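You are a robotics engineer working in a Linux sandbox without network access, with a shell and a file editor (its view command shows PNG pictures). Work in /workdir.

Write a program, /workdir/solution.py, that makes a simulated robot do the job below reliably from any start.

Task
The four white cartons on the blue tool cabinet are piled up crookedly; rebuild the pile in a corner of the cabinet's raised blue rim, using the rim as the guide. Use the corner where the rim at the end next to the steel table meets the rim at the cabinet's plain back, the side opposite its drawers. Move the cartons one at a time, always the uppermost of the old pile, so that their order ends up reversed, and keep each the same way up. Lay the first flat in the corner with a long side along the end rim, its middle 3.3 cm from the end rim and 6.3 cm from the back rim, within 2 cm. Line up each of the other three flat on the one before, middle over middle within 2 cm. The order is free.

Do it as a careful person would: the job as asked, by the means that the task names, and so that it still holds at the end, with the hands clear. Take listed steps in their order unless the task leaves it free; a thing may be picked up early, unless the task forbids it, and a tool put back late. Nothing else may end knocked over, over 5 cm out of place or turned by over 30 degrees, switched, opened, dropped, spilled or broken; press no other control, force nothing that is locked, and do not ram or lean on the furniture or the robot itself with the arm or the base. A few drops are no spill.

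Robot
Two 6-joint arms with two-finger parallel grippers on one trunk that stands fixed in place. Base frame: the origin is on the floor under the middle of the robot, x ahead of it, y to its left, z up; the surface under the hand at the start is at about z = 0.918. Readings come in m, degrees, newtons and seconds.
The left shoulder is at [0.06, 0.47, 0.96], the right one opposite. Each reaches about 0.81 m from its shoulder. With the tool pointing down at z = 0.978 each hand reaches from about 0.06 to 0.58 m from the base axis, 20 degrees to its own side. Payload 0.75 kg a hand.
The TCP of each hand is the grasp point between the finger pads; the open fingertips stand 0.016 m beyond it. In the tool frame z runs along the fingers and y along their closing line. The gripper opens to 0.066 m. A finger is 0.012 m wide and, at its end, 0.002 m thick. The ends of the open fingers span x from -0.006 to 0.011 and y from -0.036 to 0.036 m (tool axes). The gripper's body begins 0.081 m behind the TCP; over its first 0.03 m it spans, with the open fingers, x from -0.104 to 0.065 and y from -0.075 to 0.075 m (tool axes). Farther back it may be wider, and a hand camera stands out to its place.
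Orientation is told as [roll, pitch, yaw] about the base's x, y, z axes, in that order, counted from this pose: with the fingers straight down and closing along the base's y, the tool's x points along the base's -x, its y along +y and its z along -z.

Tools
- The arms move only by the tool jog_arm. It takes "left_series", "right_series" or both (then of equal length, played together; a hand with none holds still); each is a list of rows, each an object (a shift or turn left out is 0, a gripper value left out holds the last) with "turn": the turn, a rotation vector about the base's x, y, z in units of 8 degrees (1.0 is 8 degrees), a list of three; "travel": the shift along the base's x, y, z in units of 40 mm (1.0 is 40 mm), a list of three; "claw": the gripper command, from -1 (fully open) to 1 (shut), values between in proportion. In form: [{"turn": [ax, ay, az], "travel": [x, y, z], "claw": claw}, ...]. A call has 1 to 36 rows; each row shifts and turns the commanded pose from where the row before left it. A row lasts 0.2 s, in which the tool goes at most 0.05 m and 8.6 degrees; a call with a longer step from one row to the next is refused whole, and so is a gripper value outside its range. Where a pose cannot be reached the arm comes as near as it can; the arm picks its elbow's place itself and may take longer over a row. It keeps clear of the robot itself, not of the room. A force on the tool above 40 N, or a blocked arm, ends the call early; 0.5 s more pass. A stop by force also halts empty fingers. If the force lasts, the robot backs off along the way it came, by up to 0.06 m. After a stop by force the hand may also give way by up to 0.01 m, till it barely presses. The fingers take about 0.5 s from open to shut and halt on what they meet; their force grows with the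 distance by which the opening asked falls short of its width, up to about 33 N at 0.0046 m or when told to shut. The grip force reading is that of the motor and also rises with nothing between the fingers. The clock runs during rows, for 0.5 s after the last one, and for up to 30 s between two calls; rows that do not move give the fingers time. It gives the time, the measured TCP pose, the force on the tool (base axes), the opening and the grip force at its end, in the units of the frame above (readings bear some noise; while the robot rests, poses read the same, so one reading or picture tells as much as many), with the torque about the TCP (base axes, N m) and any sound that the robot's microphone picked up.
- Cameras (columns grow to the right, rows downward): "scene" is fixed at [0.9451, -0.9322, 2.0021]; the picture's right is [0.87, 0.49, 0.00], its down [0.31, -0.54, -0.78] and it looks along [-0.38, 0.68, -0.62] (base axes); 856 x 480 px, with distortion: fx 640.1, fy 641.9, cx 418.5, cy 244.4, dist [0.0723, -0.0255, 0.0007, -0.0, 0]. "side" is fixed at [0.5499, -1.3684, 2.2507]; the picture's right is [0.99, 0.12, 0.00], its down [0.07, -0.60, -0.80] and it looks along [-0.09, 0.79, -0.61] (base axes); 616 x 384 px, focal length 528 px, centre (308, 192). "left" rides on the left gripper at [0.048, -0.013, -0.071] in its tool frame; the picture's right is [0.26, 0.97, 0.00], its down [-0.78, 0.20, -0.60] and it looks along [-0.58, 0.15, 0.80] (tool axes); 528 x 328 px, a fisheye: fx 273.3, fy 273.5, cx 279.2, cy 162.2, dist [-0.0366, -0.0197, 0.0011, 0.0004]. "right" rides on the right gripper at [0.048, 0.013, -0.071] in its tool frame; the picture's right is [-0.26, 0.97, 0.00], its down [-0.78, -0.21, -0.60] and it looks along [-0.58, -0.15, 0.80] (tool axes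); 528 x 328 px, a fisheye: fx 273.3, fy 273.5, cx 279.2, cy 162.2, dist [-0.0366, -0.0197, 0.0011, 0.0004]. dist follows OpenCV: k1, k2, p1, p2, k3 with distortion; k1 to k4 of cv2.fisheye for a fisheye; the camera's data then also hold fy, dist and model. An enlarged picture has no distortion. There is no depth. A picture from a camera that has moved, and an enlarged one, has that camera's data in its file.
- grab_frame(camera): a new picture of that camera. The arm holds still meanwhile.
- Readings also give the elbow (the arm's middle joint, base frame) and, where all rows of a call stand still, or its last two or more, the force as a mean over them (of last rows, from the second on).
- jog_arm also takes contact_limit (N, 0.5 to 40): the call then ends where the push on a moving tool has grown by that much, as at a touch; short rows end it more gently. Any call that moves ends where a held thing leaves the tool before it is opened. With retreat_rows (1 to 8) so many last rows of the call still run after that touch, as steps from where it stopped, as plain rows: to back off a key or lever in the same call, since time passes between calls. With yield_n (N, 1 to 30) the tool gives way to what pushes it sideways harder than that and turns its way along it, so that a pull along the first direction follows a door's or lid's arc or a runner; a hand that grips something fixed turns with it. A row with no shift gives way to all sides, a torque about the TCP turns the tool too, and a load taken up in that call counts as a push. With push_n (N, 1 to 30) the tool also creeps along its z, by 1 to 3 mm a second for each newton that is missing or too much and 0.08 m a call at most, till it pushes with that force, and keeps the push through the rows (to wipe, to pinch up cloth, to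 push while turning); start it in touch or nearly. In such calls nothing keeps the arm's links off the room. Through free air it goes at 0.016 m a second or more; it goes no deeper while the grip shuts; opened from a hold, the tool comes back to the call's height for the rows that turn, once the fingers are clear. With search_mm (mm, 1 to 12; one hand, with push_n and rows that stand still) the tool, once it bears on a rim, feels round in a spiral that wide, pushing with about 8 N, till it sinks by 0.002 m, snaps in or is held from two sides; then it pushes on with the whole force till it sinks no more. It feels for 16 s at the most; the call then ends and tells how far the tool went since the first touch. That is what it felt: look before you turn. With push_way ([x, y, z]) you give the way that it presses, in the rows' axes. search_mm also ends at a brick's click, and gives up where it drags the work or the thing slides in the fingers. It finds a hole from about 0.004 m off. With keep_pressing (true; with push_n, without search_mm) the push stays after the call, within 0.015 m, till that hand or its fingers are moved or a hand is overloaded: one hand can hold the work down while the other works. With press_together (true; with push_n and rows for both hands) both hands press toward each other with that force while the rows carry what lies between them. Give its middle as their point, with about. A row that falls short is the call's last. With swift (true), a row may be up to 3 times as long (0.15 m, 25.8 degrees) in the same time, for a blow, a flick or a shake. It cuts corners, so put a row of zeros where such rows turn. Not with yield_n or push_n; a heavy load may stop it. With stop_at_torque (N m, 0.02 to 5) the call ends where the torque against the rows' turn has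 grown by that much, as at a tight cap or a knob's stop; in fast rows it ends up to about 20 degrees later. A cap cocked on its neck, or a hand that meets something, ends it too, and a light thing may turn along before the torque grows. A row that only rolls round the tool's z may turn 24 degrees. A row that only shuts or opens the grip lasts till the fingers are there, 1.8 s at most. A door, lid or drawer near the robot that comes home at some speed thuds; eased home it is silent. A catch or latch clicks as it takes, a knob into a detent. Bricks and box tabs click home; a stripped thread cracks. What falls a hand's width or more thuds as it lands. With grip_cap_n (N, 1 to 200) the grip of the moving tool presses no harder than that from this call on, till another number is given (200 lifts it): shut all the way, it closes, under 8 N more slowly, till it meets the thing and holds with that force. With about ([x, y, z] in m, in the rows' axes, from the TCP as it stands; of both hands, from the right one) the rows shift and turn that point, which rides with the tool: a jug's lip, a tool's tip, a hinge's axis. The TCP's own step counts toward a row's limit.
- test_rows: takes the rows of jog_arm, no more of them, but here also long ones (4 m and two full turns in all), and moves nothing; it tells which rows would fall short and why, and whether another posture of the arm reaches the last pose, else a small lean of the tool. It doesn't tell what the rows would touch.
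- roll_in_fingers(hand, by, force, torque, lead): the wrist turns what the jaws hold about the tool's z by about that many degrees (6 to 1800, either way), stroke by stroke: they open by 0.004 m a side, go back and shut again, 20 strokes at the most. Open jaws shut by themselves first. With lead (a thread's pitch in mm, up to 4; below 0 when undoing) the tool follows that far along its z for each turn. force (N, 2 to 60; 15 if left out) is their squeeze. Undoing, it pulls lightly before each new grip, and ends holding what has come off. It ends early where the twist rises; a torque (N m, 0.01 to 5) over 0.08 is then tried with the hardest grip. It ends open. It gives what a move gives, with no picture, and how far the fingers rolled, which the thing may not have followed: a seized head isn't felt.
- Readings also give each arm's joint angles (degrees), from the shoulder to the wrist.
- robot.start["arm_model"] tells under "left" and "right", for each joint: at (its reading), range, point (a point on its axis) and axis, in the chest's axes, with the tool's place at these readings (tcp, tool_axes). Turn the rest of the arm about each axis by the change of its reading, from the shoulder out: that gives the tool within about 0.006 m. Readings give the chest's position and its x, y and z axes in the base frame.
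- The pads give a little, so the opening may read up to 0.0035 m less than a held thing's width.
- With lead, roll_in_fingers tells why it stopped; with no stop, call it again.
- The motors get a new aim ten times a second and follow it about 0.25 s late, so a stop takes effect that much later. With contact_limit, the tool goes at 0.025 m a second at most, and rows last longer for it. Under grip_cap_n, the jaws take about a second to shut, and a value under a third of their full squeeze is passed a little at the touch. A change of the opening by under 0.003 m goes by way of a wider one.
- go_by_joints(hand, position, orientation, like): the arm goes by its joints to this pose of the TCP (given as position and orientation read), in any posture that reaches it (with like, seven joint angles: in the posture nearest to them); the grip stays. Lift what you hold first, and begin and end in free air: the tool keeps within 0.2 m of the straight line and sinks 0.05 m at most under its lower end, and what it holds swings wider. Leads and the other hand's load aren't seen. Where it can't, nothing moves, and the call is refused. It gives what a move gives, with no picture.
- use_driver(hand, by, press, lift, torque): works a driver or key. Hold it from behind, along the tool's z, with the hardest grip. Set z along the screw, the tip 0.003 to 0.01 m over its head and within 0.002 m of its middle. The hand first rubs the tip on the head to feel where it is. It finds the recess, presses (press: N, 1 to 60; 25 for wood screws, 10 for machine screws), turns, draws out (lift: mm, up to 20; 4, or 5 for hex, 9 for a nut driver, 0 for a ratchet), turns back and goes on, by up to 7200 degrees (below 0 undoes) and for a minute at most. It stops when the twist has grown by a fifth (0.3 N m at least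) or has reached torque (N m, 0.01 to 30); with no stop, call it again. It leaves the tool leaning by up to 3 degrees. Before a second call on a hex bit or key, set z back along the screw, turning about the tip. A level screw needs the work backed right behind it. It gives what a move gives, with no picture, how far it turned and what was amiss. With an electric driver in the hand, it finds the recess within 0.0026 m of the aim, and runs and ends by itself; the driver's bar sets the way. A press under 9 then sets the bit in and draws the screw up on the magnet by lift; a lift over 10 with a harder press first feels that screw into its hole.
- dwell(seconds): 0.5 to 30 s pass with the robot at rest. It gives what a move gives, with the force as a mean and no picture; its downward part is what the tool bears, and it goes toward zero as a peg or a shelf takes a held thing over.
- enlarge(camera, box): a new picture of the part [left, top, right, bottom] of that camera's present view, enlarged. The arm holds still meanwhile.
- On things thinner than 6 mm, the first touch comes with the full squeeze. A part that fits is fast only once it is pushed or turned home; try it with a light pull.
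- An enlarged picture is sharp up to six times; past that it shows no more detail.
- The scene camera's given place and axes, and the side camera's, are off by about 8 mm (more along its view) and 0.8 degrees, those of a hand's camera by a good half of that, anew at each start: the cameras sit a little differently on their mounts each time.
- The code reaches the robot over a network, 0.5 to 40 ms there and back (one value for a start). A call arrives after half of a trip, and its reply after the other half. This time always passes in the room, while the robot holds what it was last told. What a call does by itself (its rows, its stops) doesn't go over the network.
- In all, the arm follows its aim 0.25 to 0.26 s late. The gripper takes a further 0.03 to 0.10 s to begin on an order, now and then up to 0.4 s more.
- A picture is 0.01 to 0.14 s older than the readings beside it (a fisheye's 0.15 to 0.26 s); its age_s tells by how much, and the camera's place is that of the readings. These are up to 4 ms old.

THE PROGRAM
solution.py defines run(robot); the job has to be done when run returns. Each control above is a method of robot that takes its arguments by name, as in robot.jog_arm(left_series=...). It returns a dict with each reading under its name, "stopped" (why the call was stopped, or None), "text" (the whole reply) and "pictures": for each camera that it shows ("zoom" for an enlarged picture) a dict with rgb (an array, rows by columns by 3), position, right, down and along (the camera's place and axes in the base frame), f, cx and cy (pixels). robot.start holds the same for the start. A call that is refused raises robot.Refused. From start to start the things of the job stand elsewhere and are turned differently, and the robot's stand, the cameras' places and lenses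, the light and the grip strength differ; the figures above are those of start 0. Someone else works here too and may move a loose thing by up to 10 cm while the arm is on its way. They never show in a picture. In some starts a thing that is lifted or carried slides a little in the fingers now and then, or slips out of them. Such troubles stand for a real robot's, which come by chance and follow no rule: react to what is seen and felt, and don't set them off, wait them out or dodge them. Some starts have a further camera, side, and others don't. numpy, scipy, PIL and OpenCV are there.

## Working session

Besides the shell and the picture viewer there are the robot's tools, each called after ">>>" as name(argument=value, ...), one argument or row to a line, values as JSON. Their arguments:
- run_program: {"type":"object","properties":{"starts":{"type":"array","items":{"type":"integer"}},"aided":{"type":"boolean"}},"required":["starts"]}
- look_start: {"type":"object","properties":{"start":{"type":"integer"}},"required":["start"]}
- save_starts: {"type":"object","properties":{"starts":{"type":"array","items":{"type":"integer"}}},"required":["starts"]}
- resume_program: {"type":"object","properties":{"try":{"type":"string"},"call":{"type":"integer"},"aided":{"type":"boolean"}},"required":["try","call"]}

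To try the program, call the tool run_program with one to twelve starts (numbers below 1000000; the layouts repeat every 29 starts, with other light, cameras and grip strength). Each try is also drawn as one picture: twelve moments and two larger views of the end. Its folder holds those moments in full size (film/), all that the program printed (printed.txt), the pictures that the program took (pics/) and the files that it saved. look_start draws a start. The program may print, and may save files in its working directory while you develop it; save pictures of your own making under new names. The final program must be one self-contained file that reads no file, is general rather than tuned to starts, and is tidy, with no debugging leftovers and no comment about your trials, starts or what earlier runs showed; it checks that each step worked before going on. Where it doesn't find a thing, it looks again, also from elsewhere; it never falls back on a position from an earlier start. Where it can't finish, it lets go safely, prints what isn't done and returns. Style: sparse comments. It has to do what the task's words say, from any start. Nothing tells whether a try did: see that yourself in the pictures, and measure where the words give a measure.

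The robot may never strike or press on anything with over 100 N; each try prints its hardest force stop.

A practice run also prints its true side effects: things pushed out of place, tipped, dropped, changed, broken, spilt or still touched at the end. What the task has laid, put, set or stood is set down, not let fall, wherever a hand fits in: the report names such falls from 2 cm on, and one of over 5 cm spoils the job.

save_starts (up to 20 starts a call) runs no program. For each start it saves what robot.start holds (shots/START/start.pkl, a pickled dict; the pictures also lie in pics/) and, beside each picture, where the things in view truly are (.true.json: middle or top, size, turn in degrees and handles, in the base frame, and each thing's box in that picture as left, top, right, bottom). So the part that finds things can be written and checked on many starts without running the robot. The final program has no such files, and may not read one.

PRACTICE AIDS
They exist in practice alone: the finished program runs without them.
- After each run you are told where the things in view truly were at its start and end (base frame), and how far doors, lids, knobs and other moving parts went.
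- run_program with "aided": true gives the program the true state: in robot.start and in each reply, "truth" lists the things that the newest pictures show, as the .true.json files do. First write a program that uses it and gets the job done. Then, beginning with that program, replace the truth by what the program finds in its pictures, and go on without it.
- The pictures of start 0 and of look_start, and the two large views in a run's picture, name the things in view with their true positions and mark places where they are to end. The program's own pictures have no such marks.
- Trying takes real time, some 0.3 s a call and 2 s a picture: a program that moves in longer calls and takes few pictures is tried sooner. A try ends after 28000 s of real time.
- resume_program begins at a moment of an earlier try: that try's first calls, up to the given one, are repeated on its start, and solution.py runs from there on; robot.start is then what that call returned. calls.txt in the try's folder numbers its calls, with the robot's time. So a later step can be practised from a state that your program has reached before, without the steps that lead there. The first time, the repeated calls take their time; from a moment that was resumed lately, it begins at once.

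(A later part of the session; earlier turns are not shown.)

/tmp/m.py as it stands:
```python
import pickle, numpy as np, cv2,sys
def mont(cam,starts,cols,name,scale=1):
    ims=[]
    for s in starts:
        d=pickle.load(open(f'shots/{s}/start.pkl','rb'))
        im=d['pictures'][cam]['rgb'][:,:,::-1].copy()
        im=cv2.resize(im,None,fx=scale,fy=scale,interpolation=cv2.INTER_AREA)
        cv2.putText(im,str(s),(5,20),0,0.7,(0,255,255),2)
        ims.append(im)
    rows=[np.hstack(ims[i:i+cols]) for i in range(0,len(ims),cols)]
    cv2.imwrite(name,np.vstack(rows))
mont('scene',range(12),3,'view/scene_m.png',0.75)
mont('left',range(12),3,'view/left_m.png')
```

View /workdir/view/scene_m.png

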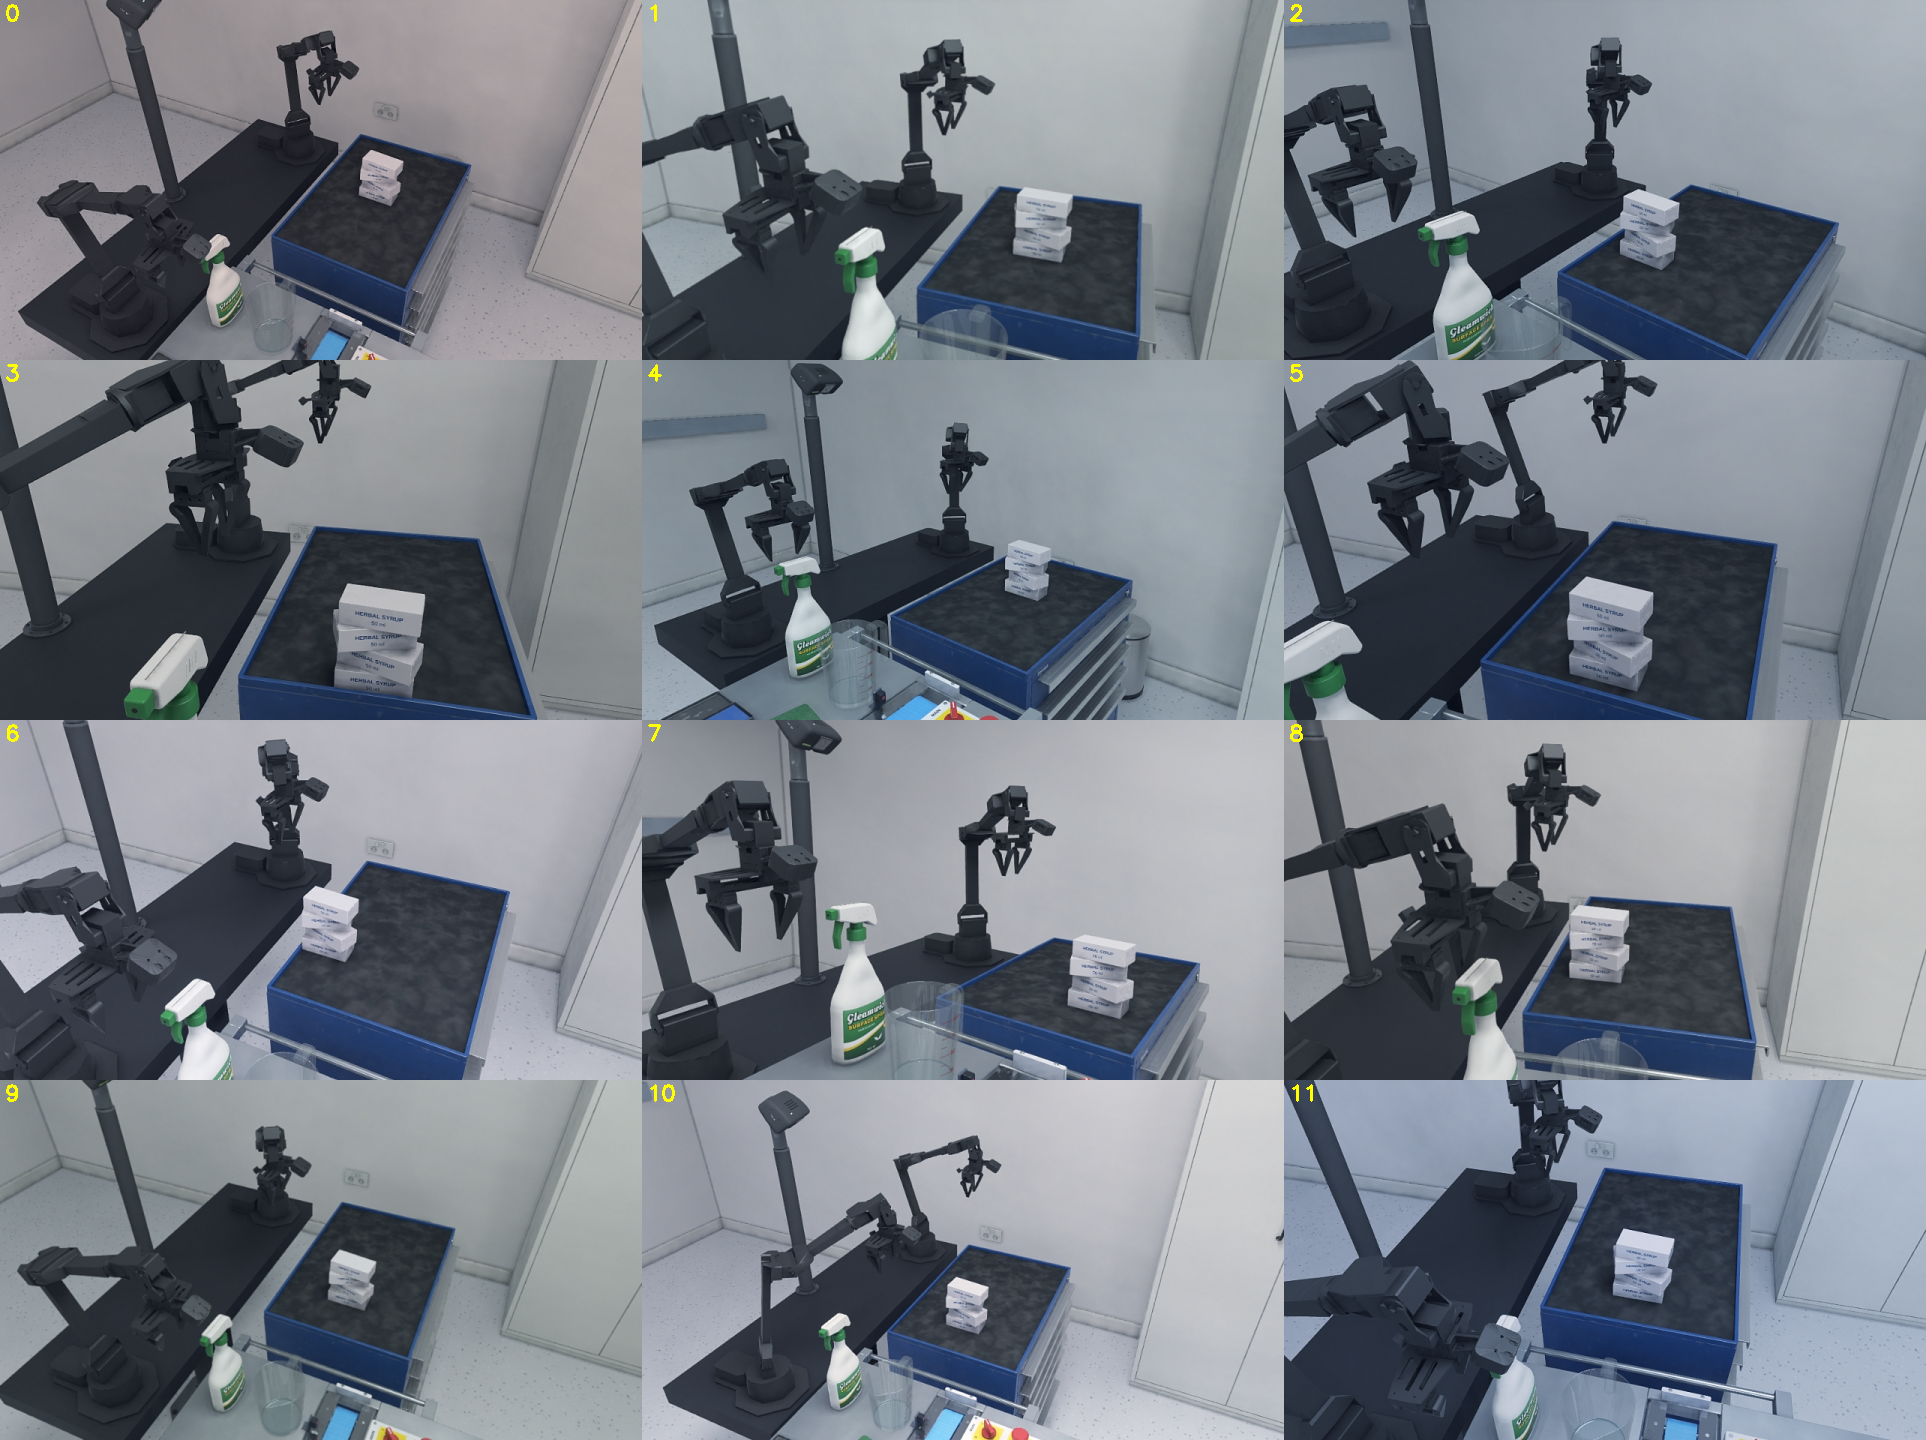

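View /workdir/view/left_m.png

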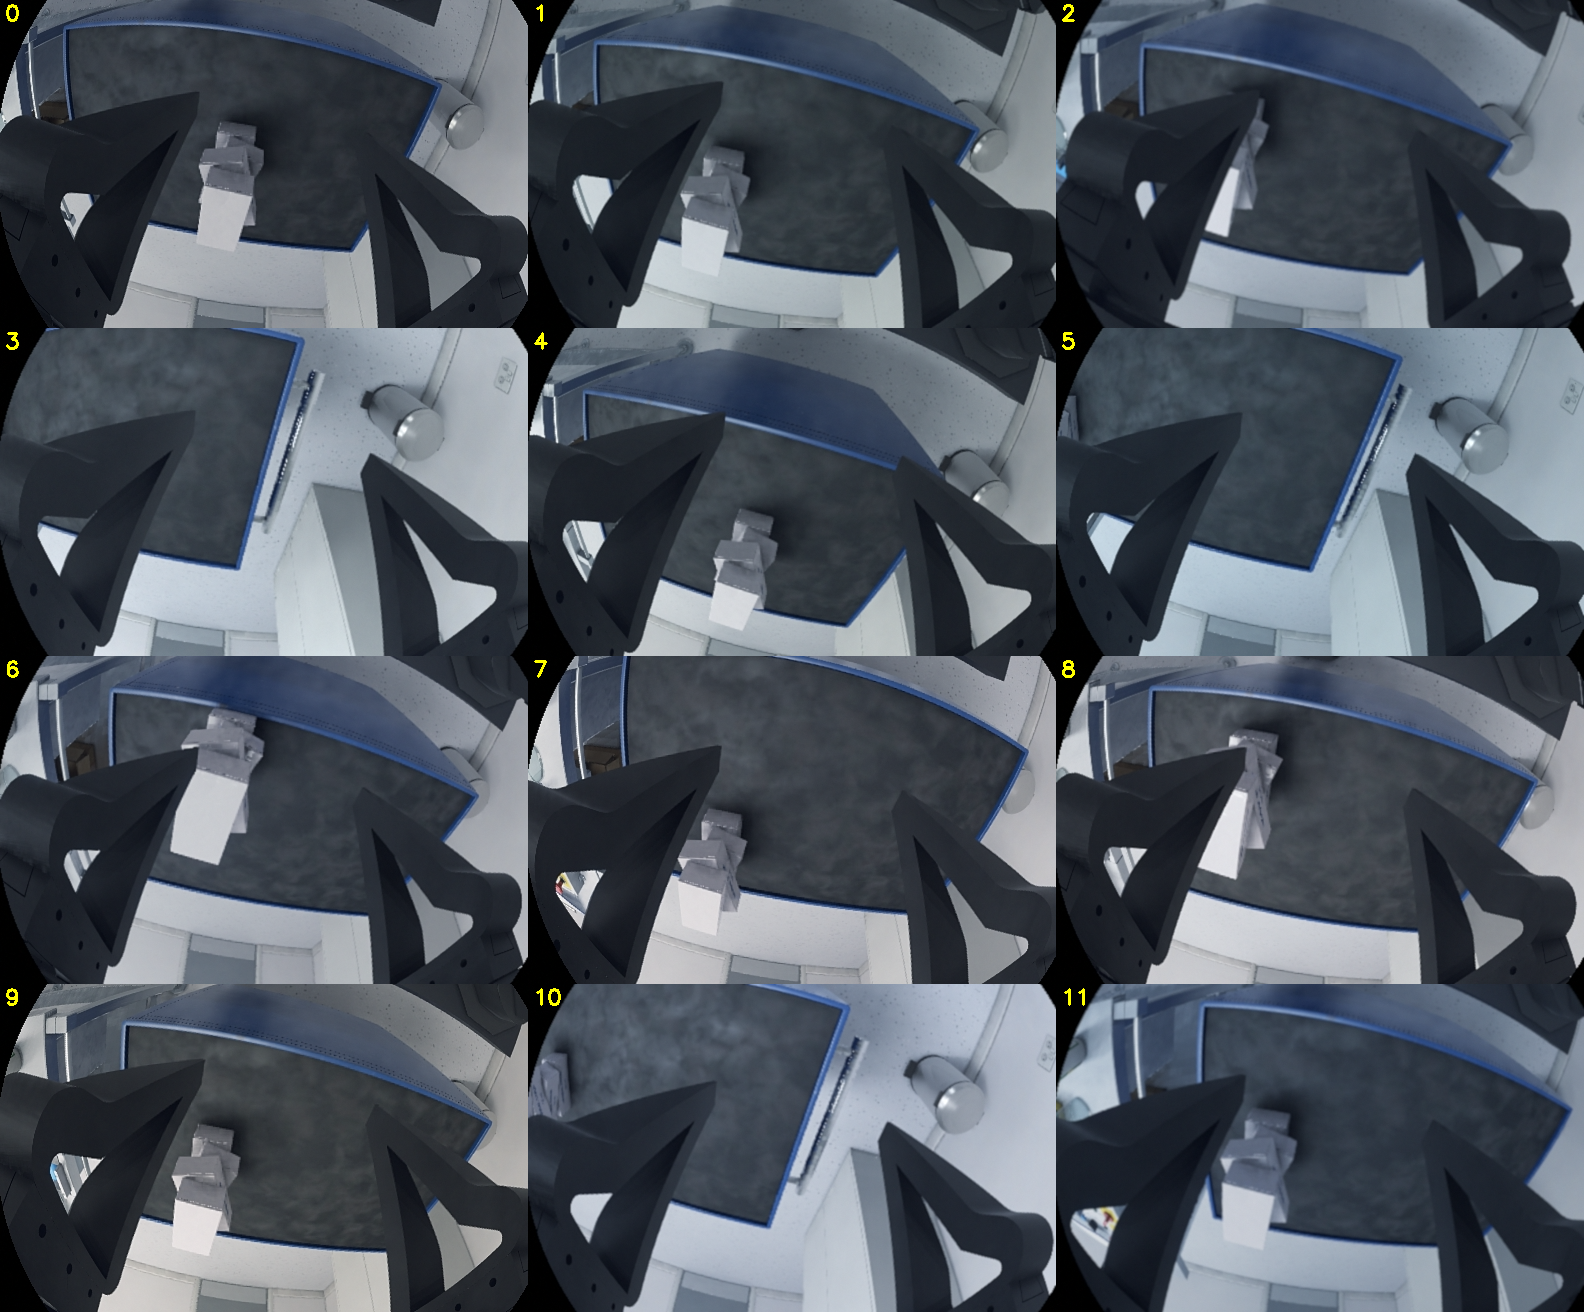

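```bash
cd /workdir; cat >> /tmp/m.py <<'E'
mont('scene',[14,15,16,19,20,21,23,24,26,29,34,38],3,'view/scene_m.png',0.62)
E
python3 /tmp/m.py; cat > /tmp/s.py <<'E'
import pickle, json, numpy as np
for s in [0,3,4,15,21,26]:
    t=json.load(open(f'shots/{s}/pics/000_scene.true.json'))['things']+json.load(open(f'shots/{s}/pics/000_right.true.json'))['things']
    print(s,{x['name']:(x.get('centre',x.get('top'))) for x in t if 'carton' not in x['name']})
for s in range(40):
    d=pickle.load(open(f'shots/{s}/start.pkl','rb'))
    print(s,[(c,p['rgb'].shape[:2],round(p['f'])) for c,p in d['pictures'].items()], d['left_finger_gap'], end=' | ' if s%2==0 else '\n')
E
python3 /tmp/s.py
```

```text
0 {'tool cabinet top': [0.5, 0.28, 0.89], 'spray cleaner trigger': [0.34, -0.407, 1.143], 'spray cleaner': [0.34, -0.37, 1.053], 'ink pad': [0.335, -0.6, 0.926], 'drain jug': [0.49, -0.36, 0.99], 'sponge': [0.495, -0.525, 0.934], 'rubber stamp': [0.34, -0.73, 0.957], 'batch record pad': [0.485, -0.68, 0.921], 'stop gate': [0.572, -0.756, 0.981]}
3 {'tool cabinet top': [0.5, 0.18, 0.89], 'spray cleaner trigger': [0.34, -0.507, 1.143], 'spray cleaner': [0.34, -0.47, 1.053], 'drain jug': [0.49, -0.46, 0.99]}
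4 {'tool cabinet top': [0.6, 0.13, 0.89], 'spray cleaner trigger': [0.44, -0.557, 1.143], 'spray cleaner': [0.44, -0.52, 1.053], 'drain jug': [0.59, -0.51, 0.99], 'ink pad': [0.435, -0.75, 0.926], 'sponge': [0.595, -0.675, 0.934]}
15 {'tool cabinet top': [0.5, 0.43, 0.89], 'spray cleaner trigger': [0.34, -0.257, 1.143], 'ink pad': [0.335, -0.45, 0.926], 'rubber stamp': [0.34, -0.58, 0.957], 'spray cleaner': [0.34, -0.22, 1.053], 'batch record pad': [0.485, -0.53, 0.921], 'sponge': [0.495, -0.375, 0.934], 'stop gate': [0.572, -0.606, 0.981], 'drain jug': [0.49, -0.21, 0.99]}
21 {'tool cabinet top': [0.5, 0.28, 0.89], 'spray cleaner trigger': [0.34, -0.407, 1.143], 'spray cleaner': [0.34, -0.37, 1.053], 'ink pad': [0.335, -0.6, 0.926], 'drain jug': [0.49, -0.36, 0.99], 'sponge': [0.495, -0.525, 0.934], 'rubber stamp': [0.34, -0.73, 0.957], 'batch record pad': [0.485, -0.68, 0.921]}
26 {'tool cabinet top': [0.5, 0.13, 0.89]}
0 [('scene', (480, 856), 640), ('right', (328, 528), 273), ('left', (328, 528), 273), ('side', (384, 616), 528)] 0.066 | 1 [('scene', (480, 856), 640), ('right', (328, 528), 273), ('left', (328, 528), 273), ('side', (384, 616), 528)] 0.0659
2 [('scene', (480, 856), 640), ('right', (328, 528), 273), ('left', (328, 528), 273), ('side', (384, 616), 528)] 0.066 | 3 [('scene', (480, 856), 640), ('right', (328, 528), 273), ('left', (328, 528), 273), ('side', (384, 616), 393)] 0.0657
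4 [('scene', (480, 856), 640), ('right', (328, 528), 273), ('left', (328, 528), 273), ('side', (384, 616), 528)] 0.066 | 5 [('scene', (480, 856), 640), ('right', (328, 528), 273), ('left', (328, 528), 273), ('side', (384, 616), 528)] 0.066
6 [('scene', (480, 856), 640), ('right', (328, 528), 273), ('left', (328, 528), 273), ('side', (384, 616), 528)] 0.0658 | 7 [('scene', (480, 856), 640), ('right', (328, 528), 273), ('left', (328, 528), 273), ('side', (384, 616), 528)] 0.0658
8 [('scene', (480, 856), 640), ('right', (328, 528), 273), ('left', (328, 528), 273), ('side', (384, 616), 528)] 0.066 | 9 [('scene', (480, 856), 640), ('right', (328, 528), 273), ('left', (328, 528), 273), ('side', (384, 616), 486)] 0.0658
10 [('scene', (480, 856), 640), ('right', (328, 528), 273), ('left', (328, 528), 273), ('side', (384, 616), 528)] 0.0658 | 11 [('scene', (480, 856), 640), ('right', (328, 528), 273), ('left', (328, 528), 273), ('side', (384, 616), 528)] 0.066
12 [('scene', (480, 856), 640), ('right', (328, 528), 273), ('left', (328, 528), 273), ('side', (384, 616), 528)] 0.0662 | 13 [('scene', (480, 856), 640), ('right', (328, 528), 273), ('left', (328, 528), 273), ('side', (384, 616), 528)] 0.0661
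14 [('scene', (480, 856), 611), ('right', (328, 528), 273), ('left', (328, 528), 273), ('side', (384, 616), 528)] 0.066 | 15 [('scene', (480, 856), 602), ('right', (328, 528), 273), ('left', (328, 528), 273), ('side', (384, 616), 528)] 0.0659
16 [('scene', (480, 856), 640), ('right', (328, 528), 273), ('left', (328, 528), 273), ('side', (384, 616), 528)] 0.0658 | 17 [('scene', (480, 856), 640), ('right', (328, 528), 273), ('left', (328, 528), 273), ('side', (384, 616), 528)] 0.0659
18 [('scene', (480, 856), 640), ('right', (328, 528), 273), ('left', (328, 528), 273), ('side', (384, 616), 528)] 0.0659 | 19 [('scene', (480, 856), 594), ('right', (328, 528), 273), ('left', (328, 528), 273), ('side', (384, 616), 528)] 0.0661
20 [('scene', (480, 856), 640), ('right', (328, 528), 273), ('left', (328, 528), 273), ('side', (384, 616), 528)] 0.0659 | 21 [('scene', (480, 856), 395), ('right', (328, 528), 273), ('left', (328, 528), 273)] 0.0661
22 [('scene', (480, 856), 640), ('right', (328, 528), 273), ('left', (328, 528), 273), ('side', (384, 616), 528)] 0.0659 | 23 [('scene', (480, 856), 602), ('right', (328, 528), 273), ('left', (328, 528), 273), ('side', (384, 616), 528)] 0.0659
24 [('scene', (480, 856), 332), ('right', (328, 528), 273), ('left', (328, 528), 273)] 0.0662 | 25 [('scene', (480, 856), 640), ('right', (328, 528), 273), ('left', (328, 528), 273), ('side', (384, 616), 486)] 0.066
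26 [('scene', (480, 856), 592), ('right', (328, 528), 273), ('left', (328, 528), 273), ('side', (384, 616), 528)] 0.0662 | 27 [('scene', (480, 856), 640), ('right', (328, 528), 273), ('left', (328, 528), 273), ('side', (384, 616), 410)] 0.066
28 [('scene', (480, 856), 640), ('right', (328, 528), 273), ('left', (328, 528), 273), ('side', (384, 616), 528)] 0.066 | 29 [('scene', (480, 856), 640), ('right', (328, 528), 273), ('left', (328, 528), 273)] 0.066
30 [('scene', (480, 856), 640), ('right', (328, 528), 273), ('left', (328, 528), 273), ('side', (384, 616), 528)] 0.0663 | 31 [('scene', (480, 856), 640), ('right', (328, 528), 273), ('left', (328, 528), 273), ('side', (384, 616), 528)] 0.0661
32 [('scene', (480, 856), 640), ('right', (328, 528), 273), ('left', (328, 528), 273), ('side', (384, 616), 391)] 0.0659 | 33 [('scene', (480, 856), 640), ('right', (328, 528), 273), ('left', (328, 528), 273), ('side', (384, 616), 528)] 0.0659
34 [('scene', (480, 856), 640), ('right', (328, 528), 273), ('left', (328, 528), 273), ('side', (384, 616), 390)] 0.0658 | 35 [('scene', (480, 856), 640), ('right', (328, 528), 273), ('left', (328, 528), 273), ('side', (384, 616), 528)] 0.0659
36 [('scene', (480, 856), 640), ('right', (328, 528), 273), ('left', (328, 528), 273), ('side', (384, 616), 528)] 0.0661 | 37 [('scene', (480, 856), 640), ('right', (328, 528), 273), ('left', (328, 528), 273), ('side', (384, 616), 528)] 0.0663
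38 [('scene', (480, 856), 640), ('right', (328, 528), 273), ('left', (328, 528), 273), ('side', (384, 616), 440)] 0.066 | 39 [('scene', (480, 856), 640), ('right', (328, 528), 273), ('left', (328, 528), 273), ('side', (384, 616), 520)] 0.0658
```

View /workdir/view/scene_m.png

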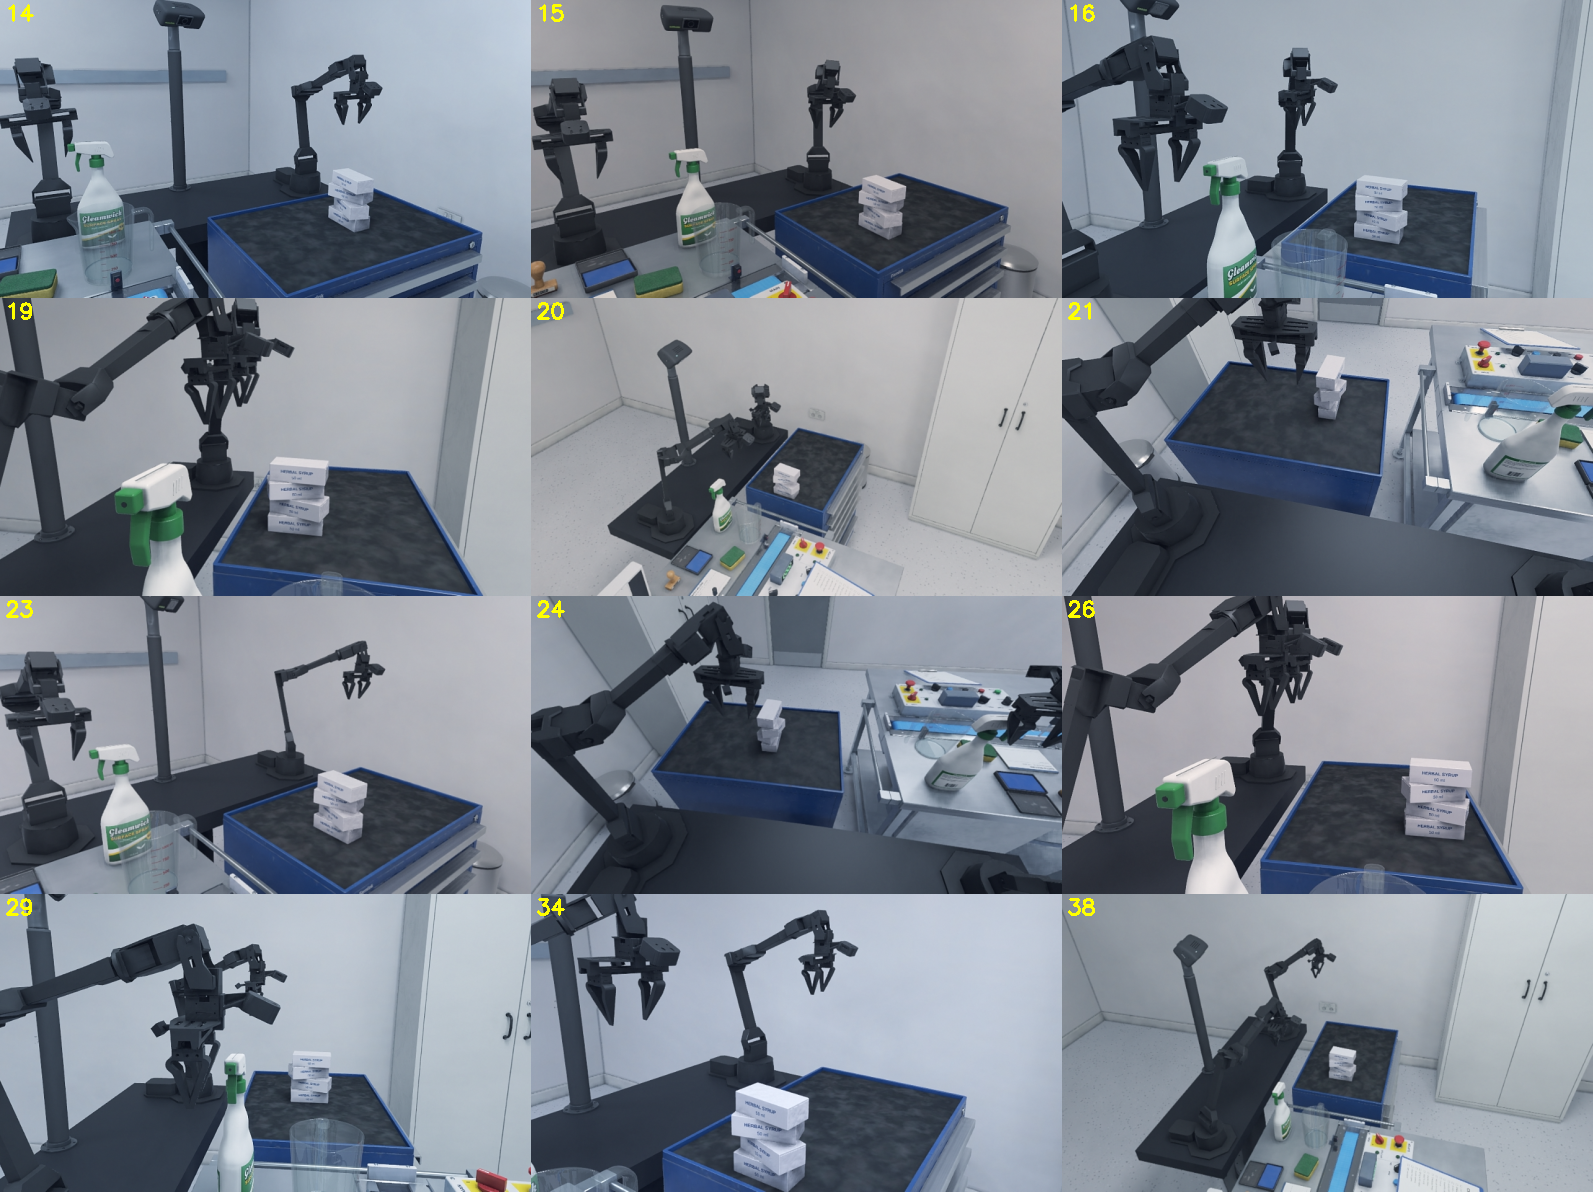

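```bash
cd /workdir; cat > solution.py <<'E'
import numpy as np, pickle, time
from scipy.spatial.transform import Rotation as Rot
R0=np.diag([-1.,1,-1])
def ori(rpy): return Rot.from_euler('xyz',rpy,degrees=True).as_matrix()@R0
LOG=[]
def run(robot):
    last=robot.start
    cmd={h:(np.array(last[h+'_position']),ori(last[h+'_orientation'])) for h in('left','right')}
    def rows(h,p,R,claw=None,step=0.035,still=0):
        p0,Ra=cmd[h]
        rv=Rot.from_matrix(R@Ra.T).as_rotvec(degrees=True)
        n=int(max(1,np.ceil(np.linalg.norm(p-p0)/step),np.ceil(np.linalg.norm(rv)/7)))
        r=[{'travel':list((p-p0)/n/0.04),'turn':list(rv/n/8)} for _ in range(n)]+[{} for _ in range(still)]
        if claw is not None: r[0]['claw']=claw
        return r
    def go(h,p,rpy,**k):
        p=np.array(p,float);R=ori(rpy)
        t=time.time()
        r=robot.jog_arm(**{h+'_series':rows(h,p,R,**k)})
        cmd[h]=(p,R)
        print('go',h,p,rpy,'->',r[h+'_position'],r[h+'_orientation'],r[h+'_contact_force'],r[h+'_joint angles'],r['time_s'],r['stopped'],list(r.get('pictures',{})),round(time.time()-t,1))
        LOG.append(r)
        return r
    r=go('left',[0.40,0.30,1.15],[0,0,0]); print(r['text']); print(r.keys())
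    go('left',[0.40,0.30,1.15],[0,0,0])
    go('left',[0.40,0.30,1.15],[0,0,0],still=3)
    r=robot.grab_frame(camera='left'); LOG.append(r); print(r['text'], r.keys())
    go('left',[0.495,0.297,1.10],[0,0,-5])
    r=robot.grab_frame(camera='left'); LOG.append(r)
    r=robot.enlarge(camera='left',box=[140,40,440,260]); LOG.append(r); print(r['text'],{k:(v if k!='rgb' else v.shape) for k,v in r['pictures']['zoom'].items()})
    for d in range(1,4): go('left',[0.495,0.297+0.002*d,1.10],[0,0,-5])
    for d in range(2,-3,-1): go('left',[0.495,0.297+0.002*d,1.10],[0,0,-5])
    go('left',[0.47,0.297,1.08],[0,-30,-5])
    r=robot.grab_frame(camera='left'); LOG.append(r)
    r=robot.enlarge(camera='scene',box=[340,20,640,420]); LOG.append(r); print(r['text'],{k:(v if k!='rgb' else v.shape) for k,v in r['pictures']['zoom'].items()})
    go('left',[0.45,0.297,1.08],[0,-55,-5])
    r=robot.grab_frame(camera='left'); LOG.append(r)
    r=robot.enlarge(camera='side',box=[220,90,380,230]); LOG.append(r)
    go('left',[0.36,0.15,1.10],[0,-30,0])
    r=robot.grab_frame(camera='left'); LOG.append(r)
    go('left',[0.343,0.0,0.98],[0,-30,0])
    r=robot.grab_frame(camera='left'); LOG.append(r)
    r=robot.enlarge(camera='scene',box=[320,200,480,380]); LOG.append(r)
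    for p in ([0.343,-0.05,0.98],[0.343,-0.06,0.98],[0.343,-0.07,0.98],[0.343,-0.08,0.98],[0.343,-0.10,0.98]):
        t=robot.test_rows(left_series=rows('left',np.array(p),ori([0,-30,0]),step=1)); print(p,t['text'])
    print(t.keys())
    pickle.dump(LOG,open('log.pkl','wb'))
E
```

```text
(no output)
```

>>> run_program(
  starts=[0],
  aided=true,
)

```text
start 0: the program ran to its end; ended at 17 s after 31 calls; force stops 0; side effects: none; picture: runs/003_start0/film.png
truly, at the start (base frame, m): white carton middle [0.495, 0.297, 1.03], turned -95.0 degrees; tool cabinet top top [0.5, 0.28, 0.89], turned 90.0 degrees; white carton middle [0.485, 0.302, 0.99], turned -74.0 degrees; white carton middle [0.496, 0.297, 0.95], turned -108.0 degrees; white carton middle [0.49, 0.297, 0.91], turned -90.0 degrees; spray cleaner trigger middle [0.34, -0.407, 1.143], turned to -0.0 degrees (shut 0.0, open 20.0); spray cleaner middle [0.34, -0.37, 1.053], turned 90.0 degrees; ink pad middle [0.335, -0.6, 0.926], turned 90.0 degrees; drain jug middle [0.49, -0.36, 0.99], turned 90.0 degrees; sponge middle [0.495, -0.525, 0.934]; rubber stamp middle [0.34, -0.73, 0.957], turned 90.0 degrees; batch record pad middle [0.485, -0.68, 0.921], turned 90.0 degrees; stop gate middle [0.572, -0.756, 0.981], turned to 0.0 degrees (shut 0.0, open 90.0)
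truly, at the end (base frame, m): white carton middle [0.495, 0.297, 1.03], turned -95.0 degrees; tool cabinet top top [0.5, 0.28, 0.89], turned 90.0 degrees; white carton middle [0.485, 0.302, 0.99], turned -74.0 degrees; white carton middle [0.496, 0.297, 0.95], turned -108.0 degrees; white carton middle [0.49, 0.297, 0.91], turned -90.0 degrees; spray cleaner trigger middle [0.34, -0.407, 1.143], turned to -0.0 degrees (shut 0.0, open 20.0); spray cleaner middle [0.34, -0.37, 1.053], turned 90.0 degrees; ink pad middle [0.335, -0.6, 0.926], turned 90.0 degrees; drain jug middle [0.49, -0.36, 0.99], turned 90.0 degrees; sponge middle [0.495, -0.525, 0.934]; rubber stamp middle [0.34, -0.73, 0.957], turned 90.0 degrees; batch record pad middle [0.485, -0.68, 0.921], turned 90.0 degrees; top tool cabinet drawer middle [0.596, 0.28, 0.808], slid to 0.0 (shut 0.0, open 0.375); stop gate middle [0.572, -0.756, 0.981], turned to 0.0 degrees (shut 0.0, open 90.0)
truly, parts that move: spray cleaner trigger turns from 0 (shut) to 20 (open) degrees: -0 at the start, -0 to -0 on the way, -0 at the end; stop gate turns from 0 (shut) to 90 (open) degrees: 0 at the start, 0 to 0 on the way, 0 at the end; top tool cabinet drawer slides from 0 (shut) to 375 (open) mm: 0 at the start, 0 to 0 on the way, 0 at the end; second tool cabinet drawer slides from 0 (shut) to 375 (open) mm: 0 at the start, 0 to 0 on the way, 0 at the end; third tool cabinet drawer slides from 0 (shut) to 375 (open) mm: 0 at the start, 0 to 0 on the way, 0 at the end
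6.8] [21.3, 25.1, 0.0, 47.2, 0.3, 107.9, 16.6] 6.3 None [] 1.3
go left [0.495 0.303 1.1  ] [0, 0, -5] -> [0.4951, 0.3019, 1.096] [-0.1, 0.4, -4.7] [10.1, -4.2, 8.8] [21.0, 25.2, 0.0, 47.5, 0.3, 107.8, 16.3] 7.0 None [] 0.7
go left [0.495 0.301 1.1  ] [0, 0, -5] -> [0.4953, 0.302, 1.0952] [-0.1, 0.5, -4.7] [10.7, -4.6, 9.7] [21.0, 25.2, 0.0, 47.6, 0.3, 107.6, 16.3] 7.7 None [] 0.6
go left [0.495 0.299 1.1  ] [0, 0, -5] -> [0.4946, 0.3006, 1.0951] [-0.1, 0.5, -4.7] [-13.6, 6.0, -8.6] [21.2, 25.2, 0.0, 47.6, 0.3, 107.6, 16.5] 8.5 None [] 0.7
go left [0.495 0.297 1.1  ] [0, 0, -5] -> [0.4941, 0.2992, 1.0952] [-0.1, 0.4, -4.7] [-14.7, 6.5, -8.3] [21.4, 25.2, 0.0, 47.6, 0.3, 107.6, 16.7] 9.2 None [] 0.7
go left [0.495 0.295 1.1  ] [0, 0, -5] -> [0.4942, 0.2971, 1.0967] [-0.2, 0.2, -4.8] [-19.6, 7.3, -11.7] [21.6, 25.2, 0.0, 47.2, 0.3, 107.7, 16.9] 9.9 None [] 0.7
go left [0.495 0.293 1.1  ] [0, 0, -5] -> [0.4941, 0.2954, 1.0966] [-0.2, 0.2, -4.8] [-21.1, 9.5, -14.1] [21.8, 25.4, 0.0, 47.0, 0.3, 107.8, 17.1] 10.6 None [] 0.7
go left [0.47  0.297 1.08 ] [0, -30, -5] -> [0.4707, 0.2972, 1.069] [0.4, -28.1, -5.6] [16.1, -6.6, 6.1] [27.5, -0.4, 0.0, 93.3, -11.9, 61.4, 25.3] 12.2 None [] 1.8
1.21 times; it has an f, cx and cy of its own {'position': array([ 0.9451, -0.9322,  2.0021]), 'right': array([0.8708, 0.4917, 0.    ]), 'down': array([ 0.3066, -0.543 , -0.7817]), 'along': array([-0.3844,  0.6807, -0.6236]), 'f': 774.8, 'cx': 342.4, 'cy': 268.4, 'age_s': 0.101, 'rgb': (479, 856, 3)}
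go left [0.45  0.297 1.08 ] [0, -55, -5] -> [0.4507, 0.2967, 1.0712] [0.9, -53.7, -5.3] [11.5, -7.4, 2.3] [35.0, -12.9, 0.0, 117.6, -46.0, 35.0, 59.1] 13.6 None [] 1.5
go left [0.36 0.15 1.1 ] [0, -30, 0] -> [0.3596, 0.1528, 1.0969] [0.6, -30.4, -0.8] [-7.8, 11.1, -7.2] [58.0, 3.0, 0.0, 84.6, -26.3, 76.9, 59.9] 15.1 None [] 1.4
go left [0.343 0.    0.98 ] [0, -30, 0] -> [0.3389, 0.0074, 0.9752] [1.1, -29.8, -0.8] [-5.7, 17.6, -2.5] [68.9, 30.0, 0.0, 67.9, -29.2, 73.4, 74.7] 16.8 None [] 2.2
[0.343, -0.05, 0.98] every row is in reach
[0.343, -0.06, 0.98] every row is in reach
[0.343, -0.07, 0.98] every row is in reach
[0.343, -0.08, 0.98] every row is in reach
[0.343, -0.1, 0.98] left hand would fall short: row 1 (row 1: the arm is stretched; short by 0.023 m and 0.0 degrees; no clear posture reaches the last pose from here; it does with the tool turned by [-26.0, 0.0, -15.0] degrees about the base axes)
dict_keys(['stopped', 'text', 'left hand would fall short', 'truth', 'pictures'])
```

```bash
cd /workdir; ls runs/003_start0 runs/003_start0/pics | head -50; head -c 3500 runs/003_start0/printed.txt; cat runs/003_start0/calls.txt | head -8 | cut -c1-200
```

```text
runs/003_start0:
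calls.txt
film
film.png
log.pkl
pics
printed.txt
solution.py

runs/003_start0/pics:
000_left.json
000_left.png
000_right.json
000_right.png
000_scene.json
000_scene.png
000_side.json
000_side.png
004_left.json
004_left.png
006_left.json
006_left.png
007_zoom.json
007_zoom.png
019_left.json
019_left.png
020_zoom.json
020_zoom.png
022_left.json
022_left.png
023_zoom.json
023_zoom.png
025_left.json
025_left.png
027_left.json
027_left.png
028_zoom.json
028_zoom.png
go left [0.4  0.3  1.15] [0, 0, 0] -> [0.398, 0.3007, 1.1493] [0.3, 0.5, 0.0] [-13.1, 5.1, -10.2] [26.6, 7.3, 0.0, 63.5, 0.0, 109.9, 26.5] 1.5 None [] 1.9
time_s: 1.5
left_position: [0.398, 0.3007, 1.1493]
left_orientation: [0.3, 0.5, 0.0]
left_contact_force: [-13.1, 5.1, -10.2]
left_ft_torque: [0.26, 0.32, 0.11]
left_finger_gap: 0.066
left_grip_force: 0.0
left_joint angles: [26.6, 7.3, 0.0, 63.5, 0.0, 109.9, 26.5]
left_elbow: [0.1458, 0.4266, 1.2476]
right_position: [0.3004, -0.4704, 1.1587]
right_orientation: [-0.2, 0.3, -0.2]
right_contact_force: [0.7, -0.7, 1.6]
right_ft_torque: [0.1, 0.03, 0.03]
right_finger_gap: 0.0658
right_grip_force: 0.0
right_joint angles: [0.0, -19.3, 0.0, 90.7, -0.2, 108.9, 0.1]
right_elbow: [0.0185, -0.4694, 1.2621]
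left joints allow a turn about the tool's z of: [200.0, -140.0]
chest position: [-0.0002, 0.0002, 0.9599]
chest axes: [[1.0, 0.0, 0.0], [0.0, 1.0, 0.0], [0.0, 0.0, 1.0]]
dict_keys(['stopped', 'text', 'time_s', 'left_position', 'left_orientation', 'left_contact_force', 'left_ft_torque', 'left_finger_gap', 'left_grip_force', 'left_joint angles', 'left_elbow', 'right_position', 'right_orientation', 'right_contact_force', 'right_ft_torque', 'right_finger_gap', 'right_grip_force', 'right_joint angles', 'right_elbow', "left joints allow a turn about the tool's z of", 'chest position', 'chest axes', 'truth', 'pictures'])
go left [0.4  0.3  1.15] [0, 0, 0] -> [0.3993, 0.3004, 1.1491] [0.2, 0.4, 0.0] [-13.8, 7.3, -10.1] [26.6, 7.5, 0.0, 63.3, 0.0, 109.8, 26.5] 2.2 None [] 0.7
go left [0.4  0.3  1.15] [0, 0, 0] -> [0.3995, 0.3003, 1.1493] [0.2, 0.4, 0.0] [-12.9, 5.6, -9.3] [26.6, 7.5, 0.0, 63.2, 0.0, 109.8, 26.5] 3.6 None [] 1.4
taken dict_keys(['stopped', 'text', 'taken', 'truth', 'pictures'])
go left [0.495 0.297 1.1  ] [0, 0, -5] -> [0.4922, 0.2973, 1.0978] [-0.1, 0.3, -4.7] [-20.6, 8.1, -12.1] [21.7, 24.9, 0.0, 47.5, 0.2, 107.9, 17.0] 4.9 None [] 1.3
1.40 times; it has an f, cx and cy of its own {'position': array([0.4439, 0.2882, 1.1687]), 'right': array([-1.739e-01,  9.847e-01, -8.000e-04]), 'down': array([0.7933, 0.1405, 0.5923]), 'along': array([ 0.5834,  0.1024, -0.8056]), 'f': 382.7, 'cx': 238.5, 'cy': 289.3, 'age_s': 0.217, 'rgb': (528, 528, 3)}
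go left [0.495 0.299 1.1  ] [0, 0, -5] -> [0.494, 0.2988, 1.0974] [-0.2, 0.3, -4.7] [-16.8, 5.6, -9.7] [21.4, 25.1, 0.0, 47.2, 0.3, 107.9, 16.7] 5.6 None [] 0.7
go left [0.495 0.301 1.1  ] [0, 0, -5] -> [0.4944, 0.3001, 1.0973] [-0.2, 0.3, -4.7] [4.7, -2.5, 6.8] [21.3, 25.1, 0.0, 47.2, 0.3, 107.9, 16.6] 6.3 None [] 1.3
go left [0.495 0.303 1.1  ] [0, 0, -5] -> [0.4951, 0.3019, 1.096] [-0.1, 0.4, -4.7] [10.1, -4.2, 8.8] [21.0, 25.2, 0.0, 47.5, 0.3, 107.8, 16.3] 7.0 None [] 0.7
go left [0.495 0.301 1.1  ] [0, 0, -5] -> [0.4953, 0.302, 1.0952] [-0.1, 0.5, -4.7] [10.7, -4.6, 9.7] [21.0, 25.2, 0.0, 47.6, 0.3, 107.6, 16.3] 7.7 None [] 0.6
go left [0.495 0.299 1.1  ] [0, 0, -5] -> [0.4946, 0.3006, 1.0951] [-0.1, 0.5, -4.7] [-13.6, 6.0, -8.6] [21.2, 25.2, 0.0, 47.6, 0.3, 107.6, 16.5] 8.5 None [] 0.7
go left [0.495 0.297 1.1  ] [0, 0, -5] -> [0.4941, 0.2992, 1.0952] [-0.1, 0.4, -4.7] [-14.7, 6.5, -8.3] [21.4, 25.2, 0.0, 47.6, 0.3, 107.6, 16.7] 9.2 None [] 0.7
go left [0.495 0.295 1.1  ] [0, 0, -5] -> [0.4942, 0.2971, 1.0967] [-0.2, 0.2, -4.8] [-19.6, 7.3, -11.7] [21.6, 25.2, 0.0, 47.2, 0.3, 107.7, 16.9] 9.9 None [] 0.7
go left [0.495 0.293 1.1  ] [0, 0, -5] -> [0.4941, 0.2954, 1.0966] [-0.2, 0.2, -4.8] [-21.1, 9.5, -14.1] [21.8, 25.4, 0.0, 47.0, 0.3, 107.8, 17.11 1.5 s jog_arm
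2 2.2 s jog_arm
3 3.6 s jog_arm
4 3.6 s grab_frame
5 4.9 s jog_arm
6 4.9 s grab_frame
7 4.9 s enlarge
8 5.6 s jog_arm
```

```bash
cd /workdir; python3 -c "
import cv2,numpy as np
P='runs/003_start0/pics/'
a=[cv2.imread(P+n+'.png') for n in ['004_left','006_left','019_left','022_left','025_left','027_left']]
cv2.imwrite('view/a.png',np.vstack([np.hstack(a[:3]),np.hstack(a[3:])]))
a=[cv2.imread(P+n+'.png') for n in ['007_zoom','020_zoom','023_zoom','028_zoom']]
print([x.shape for x in a])
c=np.zeros((1100,1500,3),np.uint8)
for im,(x,y) in zip(a,[(0,0),(620,0),(0,540),(620,540)]): c[y:y+im.shape[0],x:x+im.shape[1]]=im[:1100-y]
cv2.imwrite('view/b.png',c)
"
```

```text
[(528, 528, 3), (479, 856, 3), (384, 616, 3), (479, 856, 3)]
```

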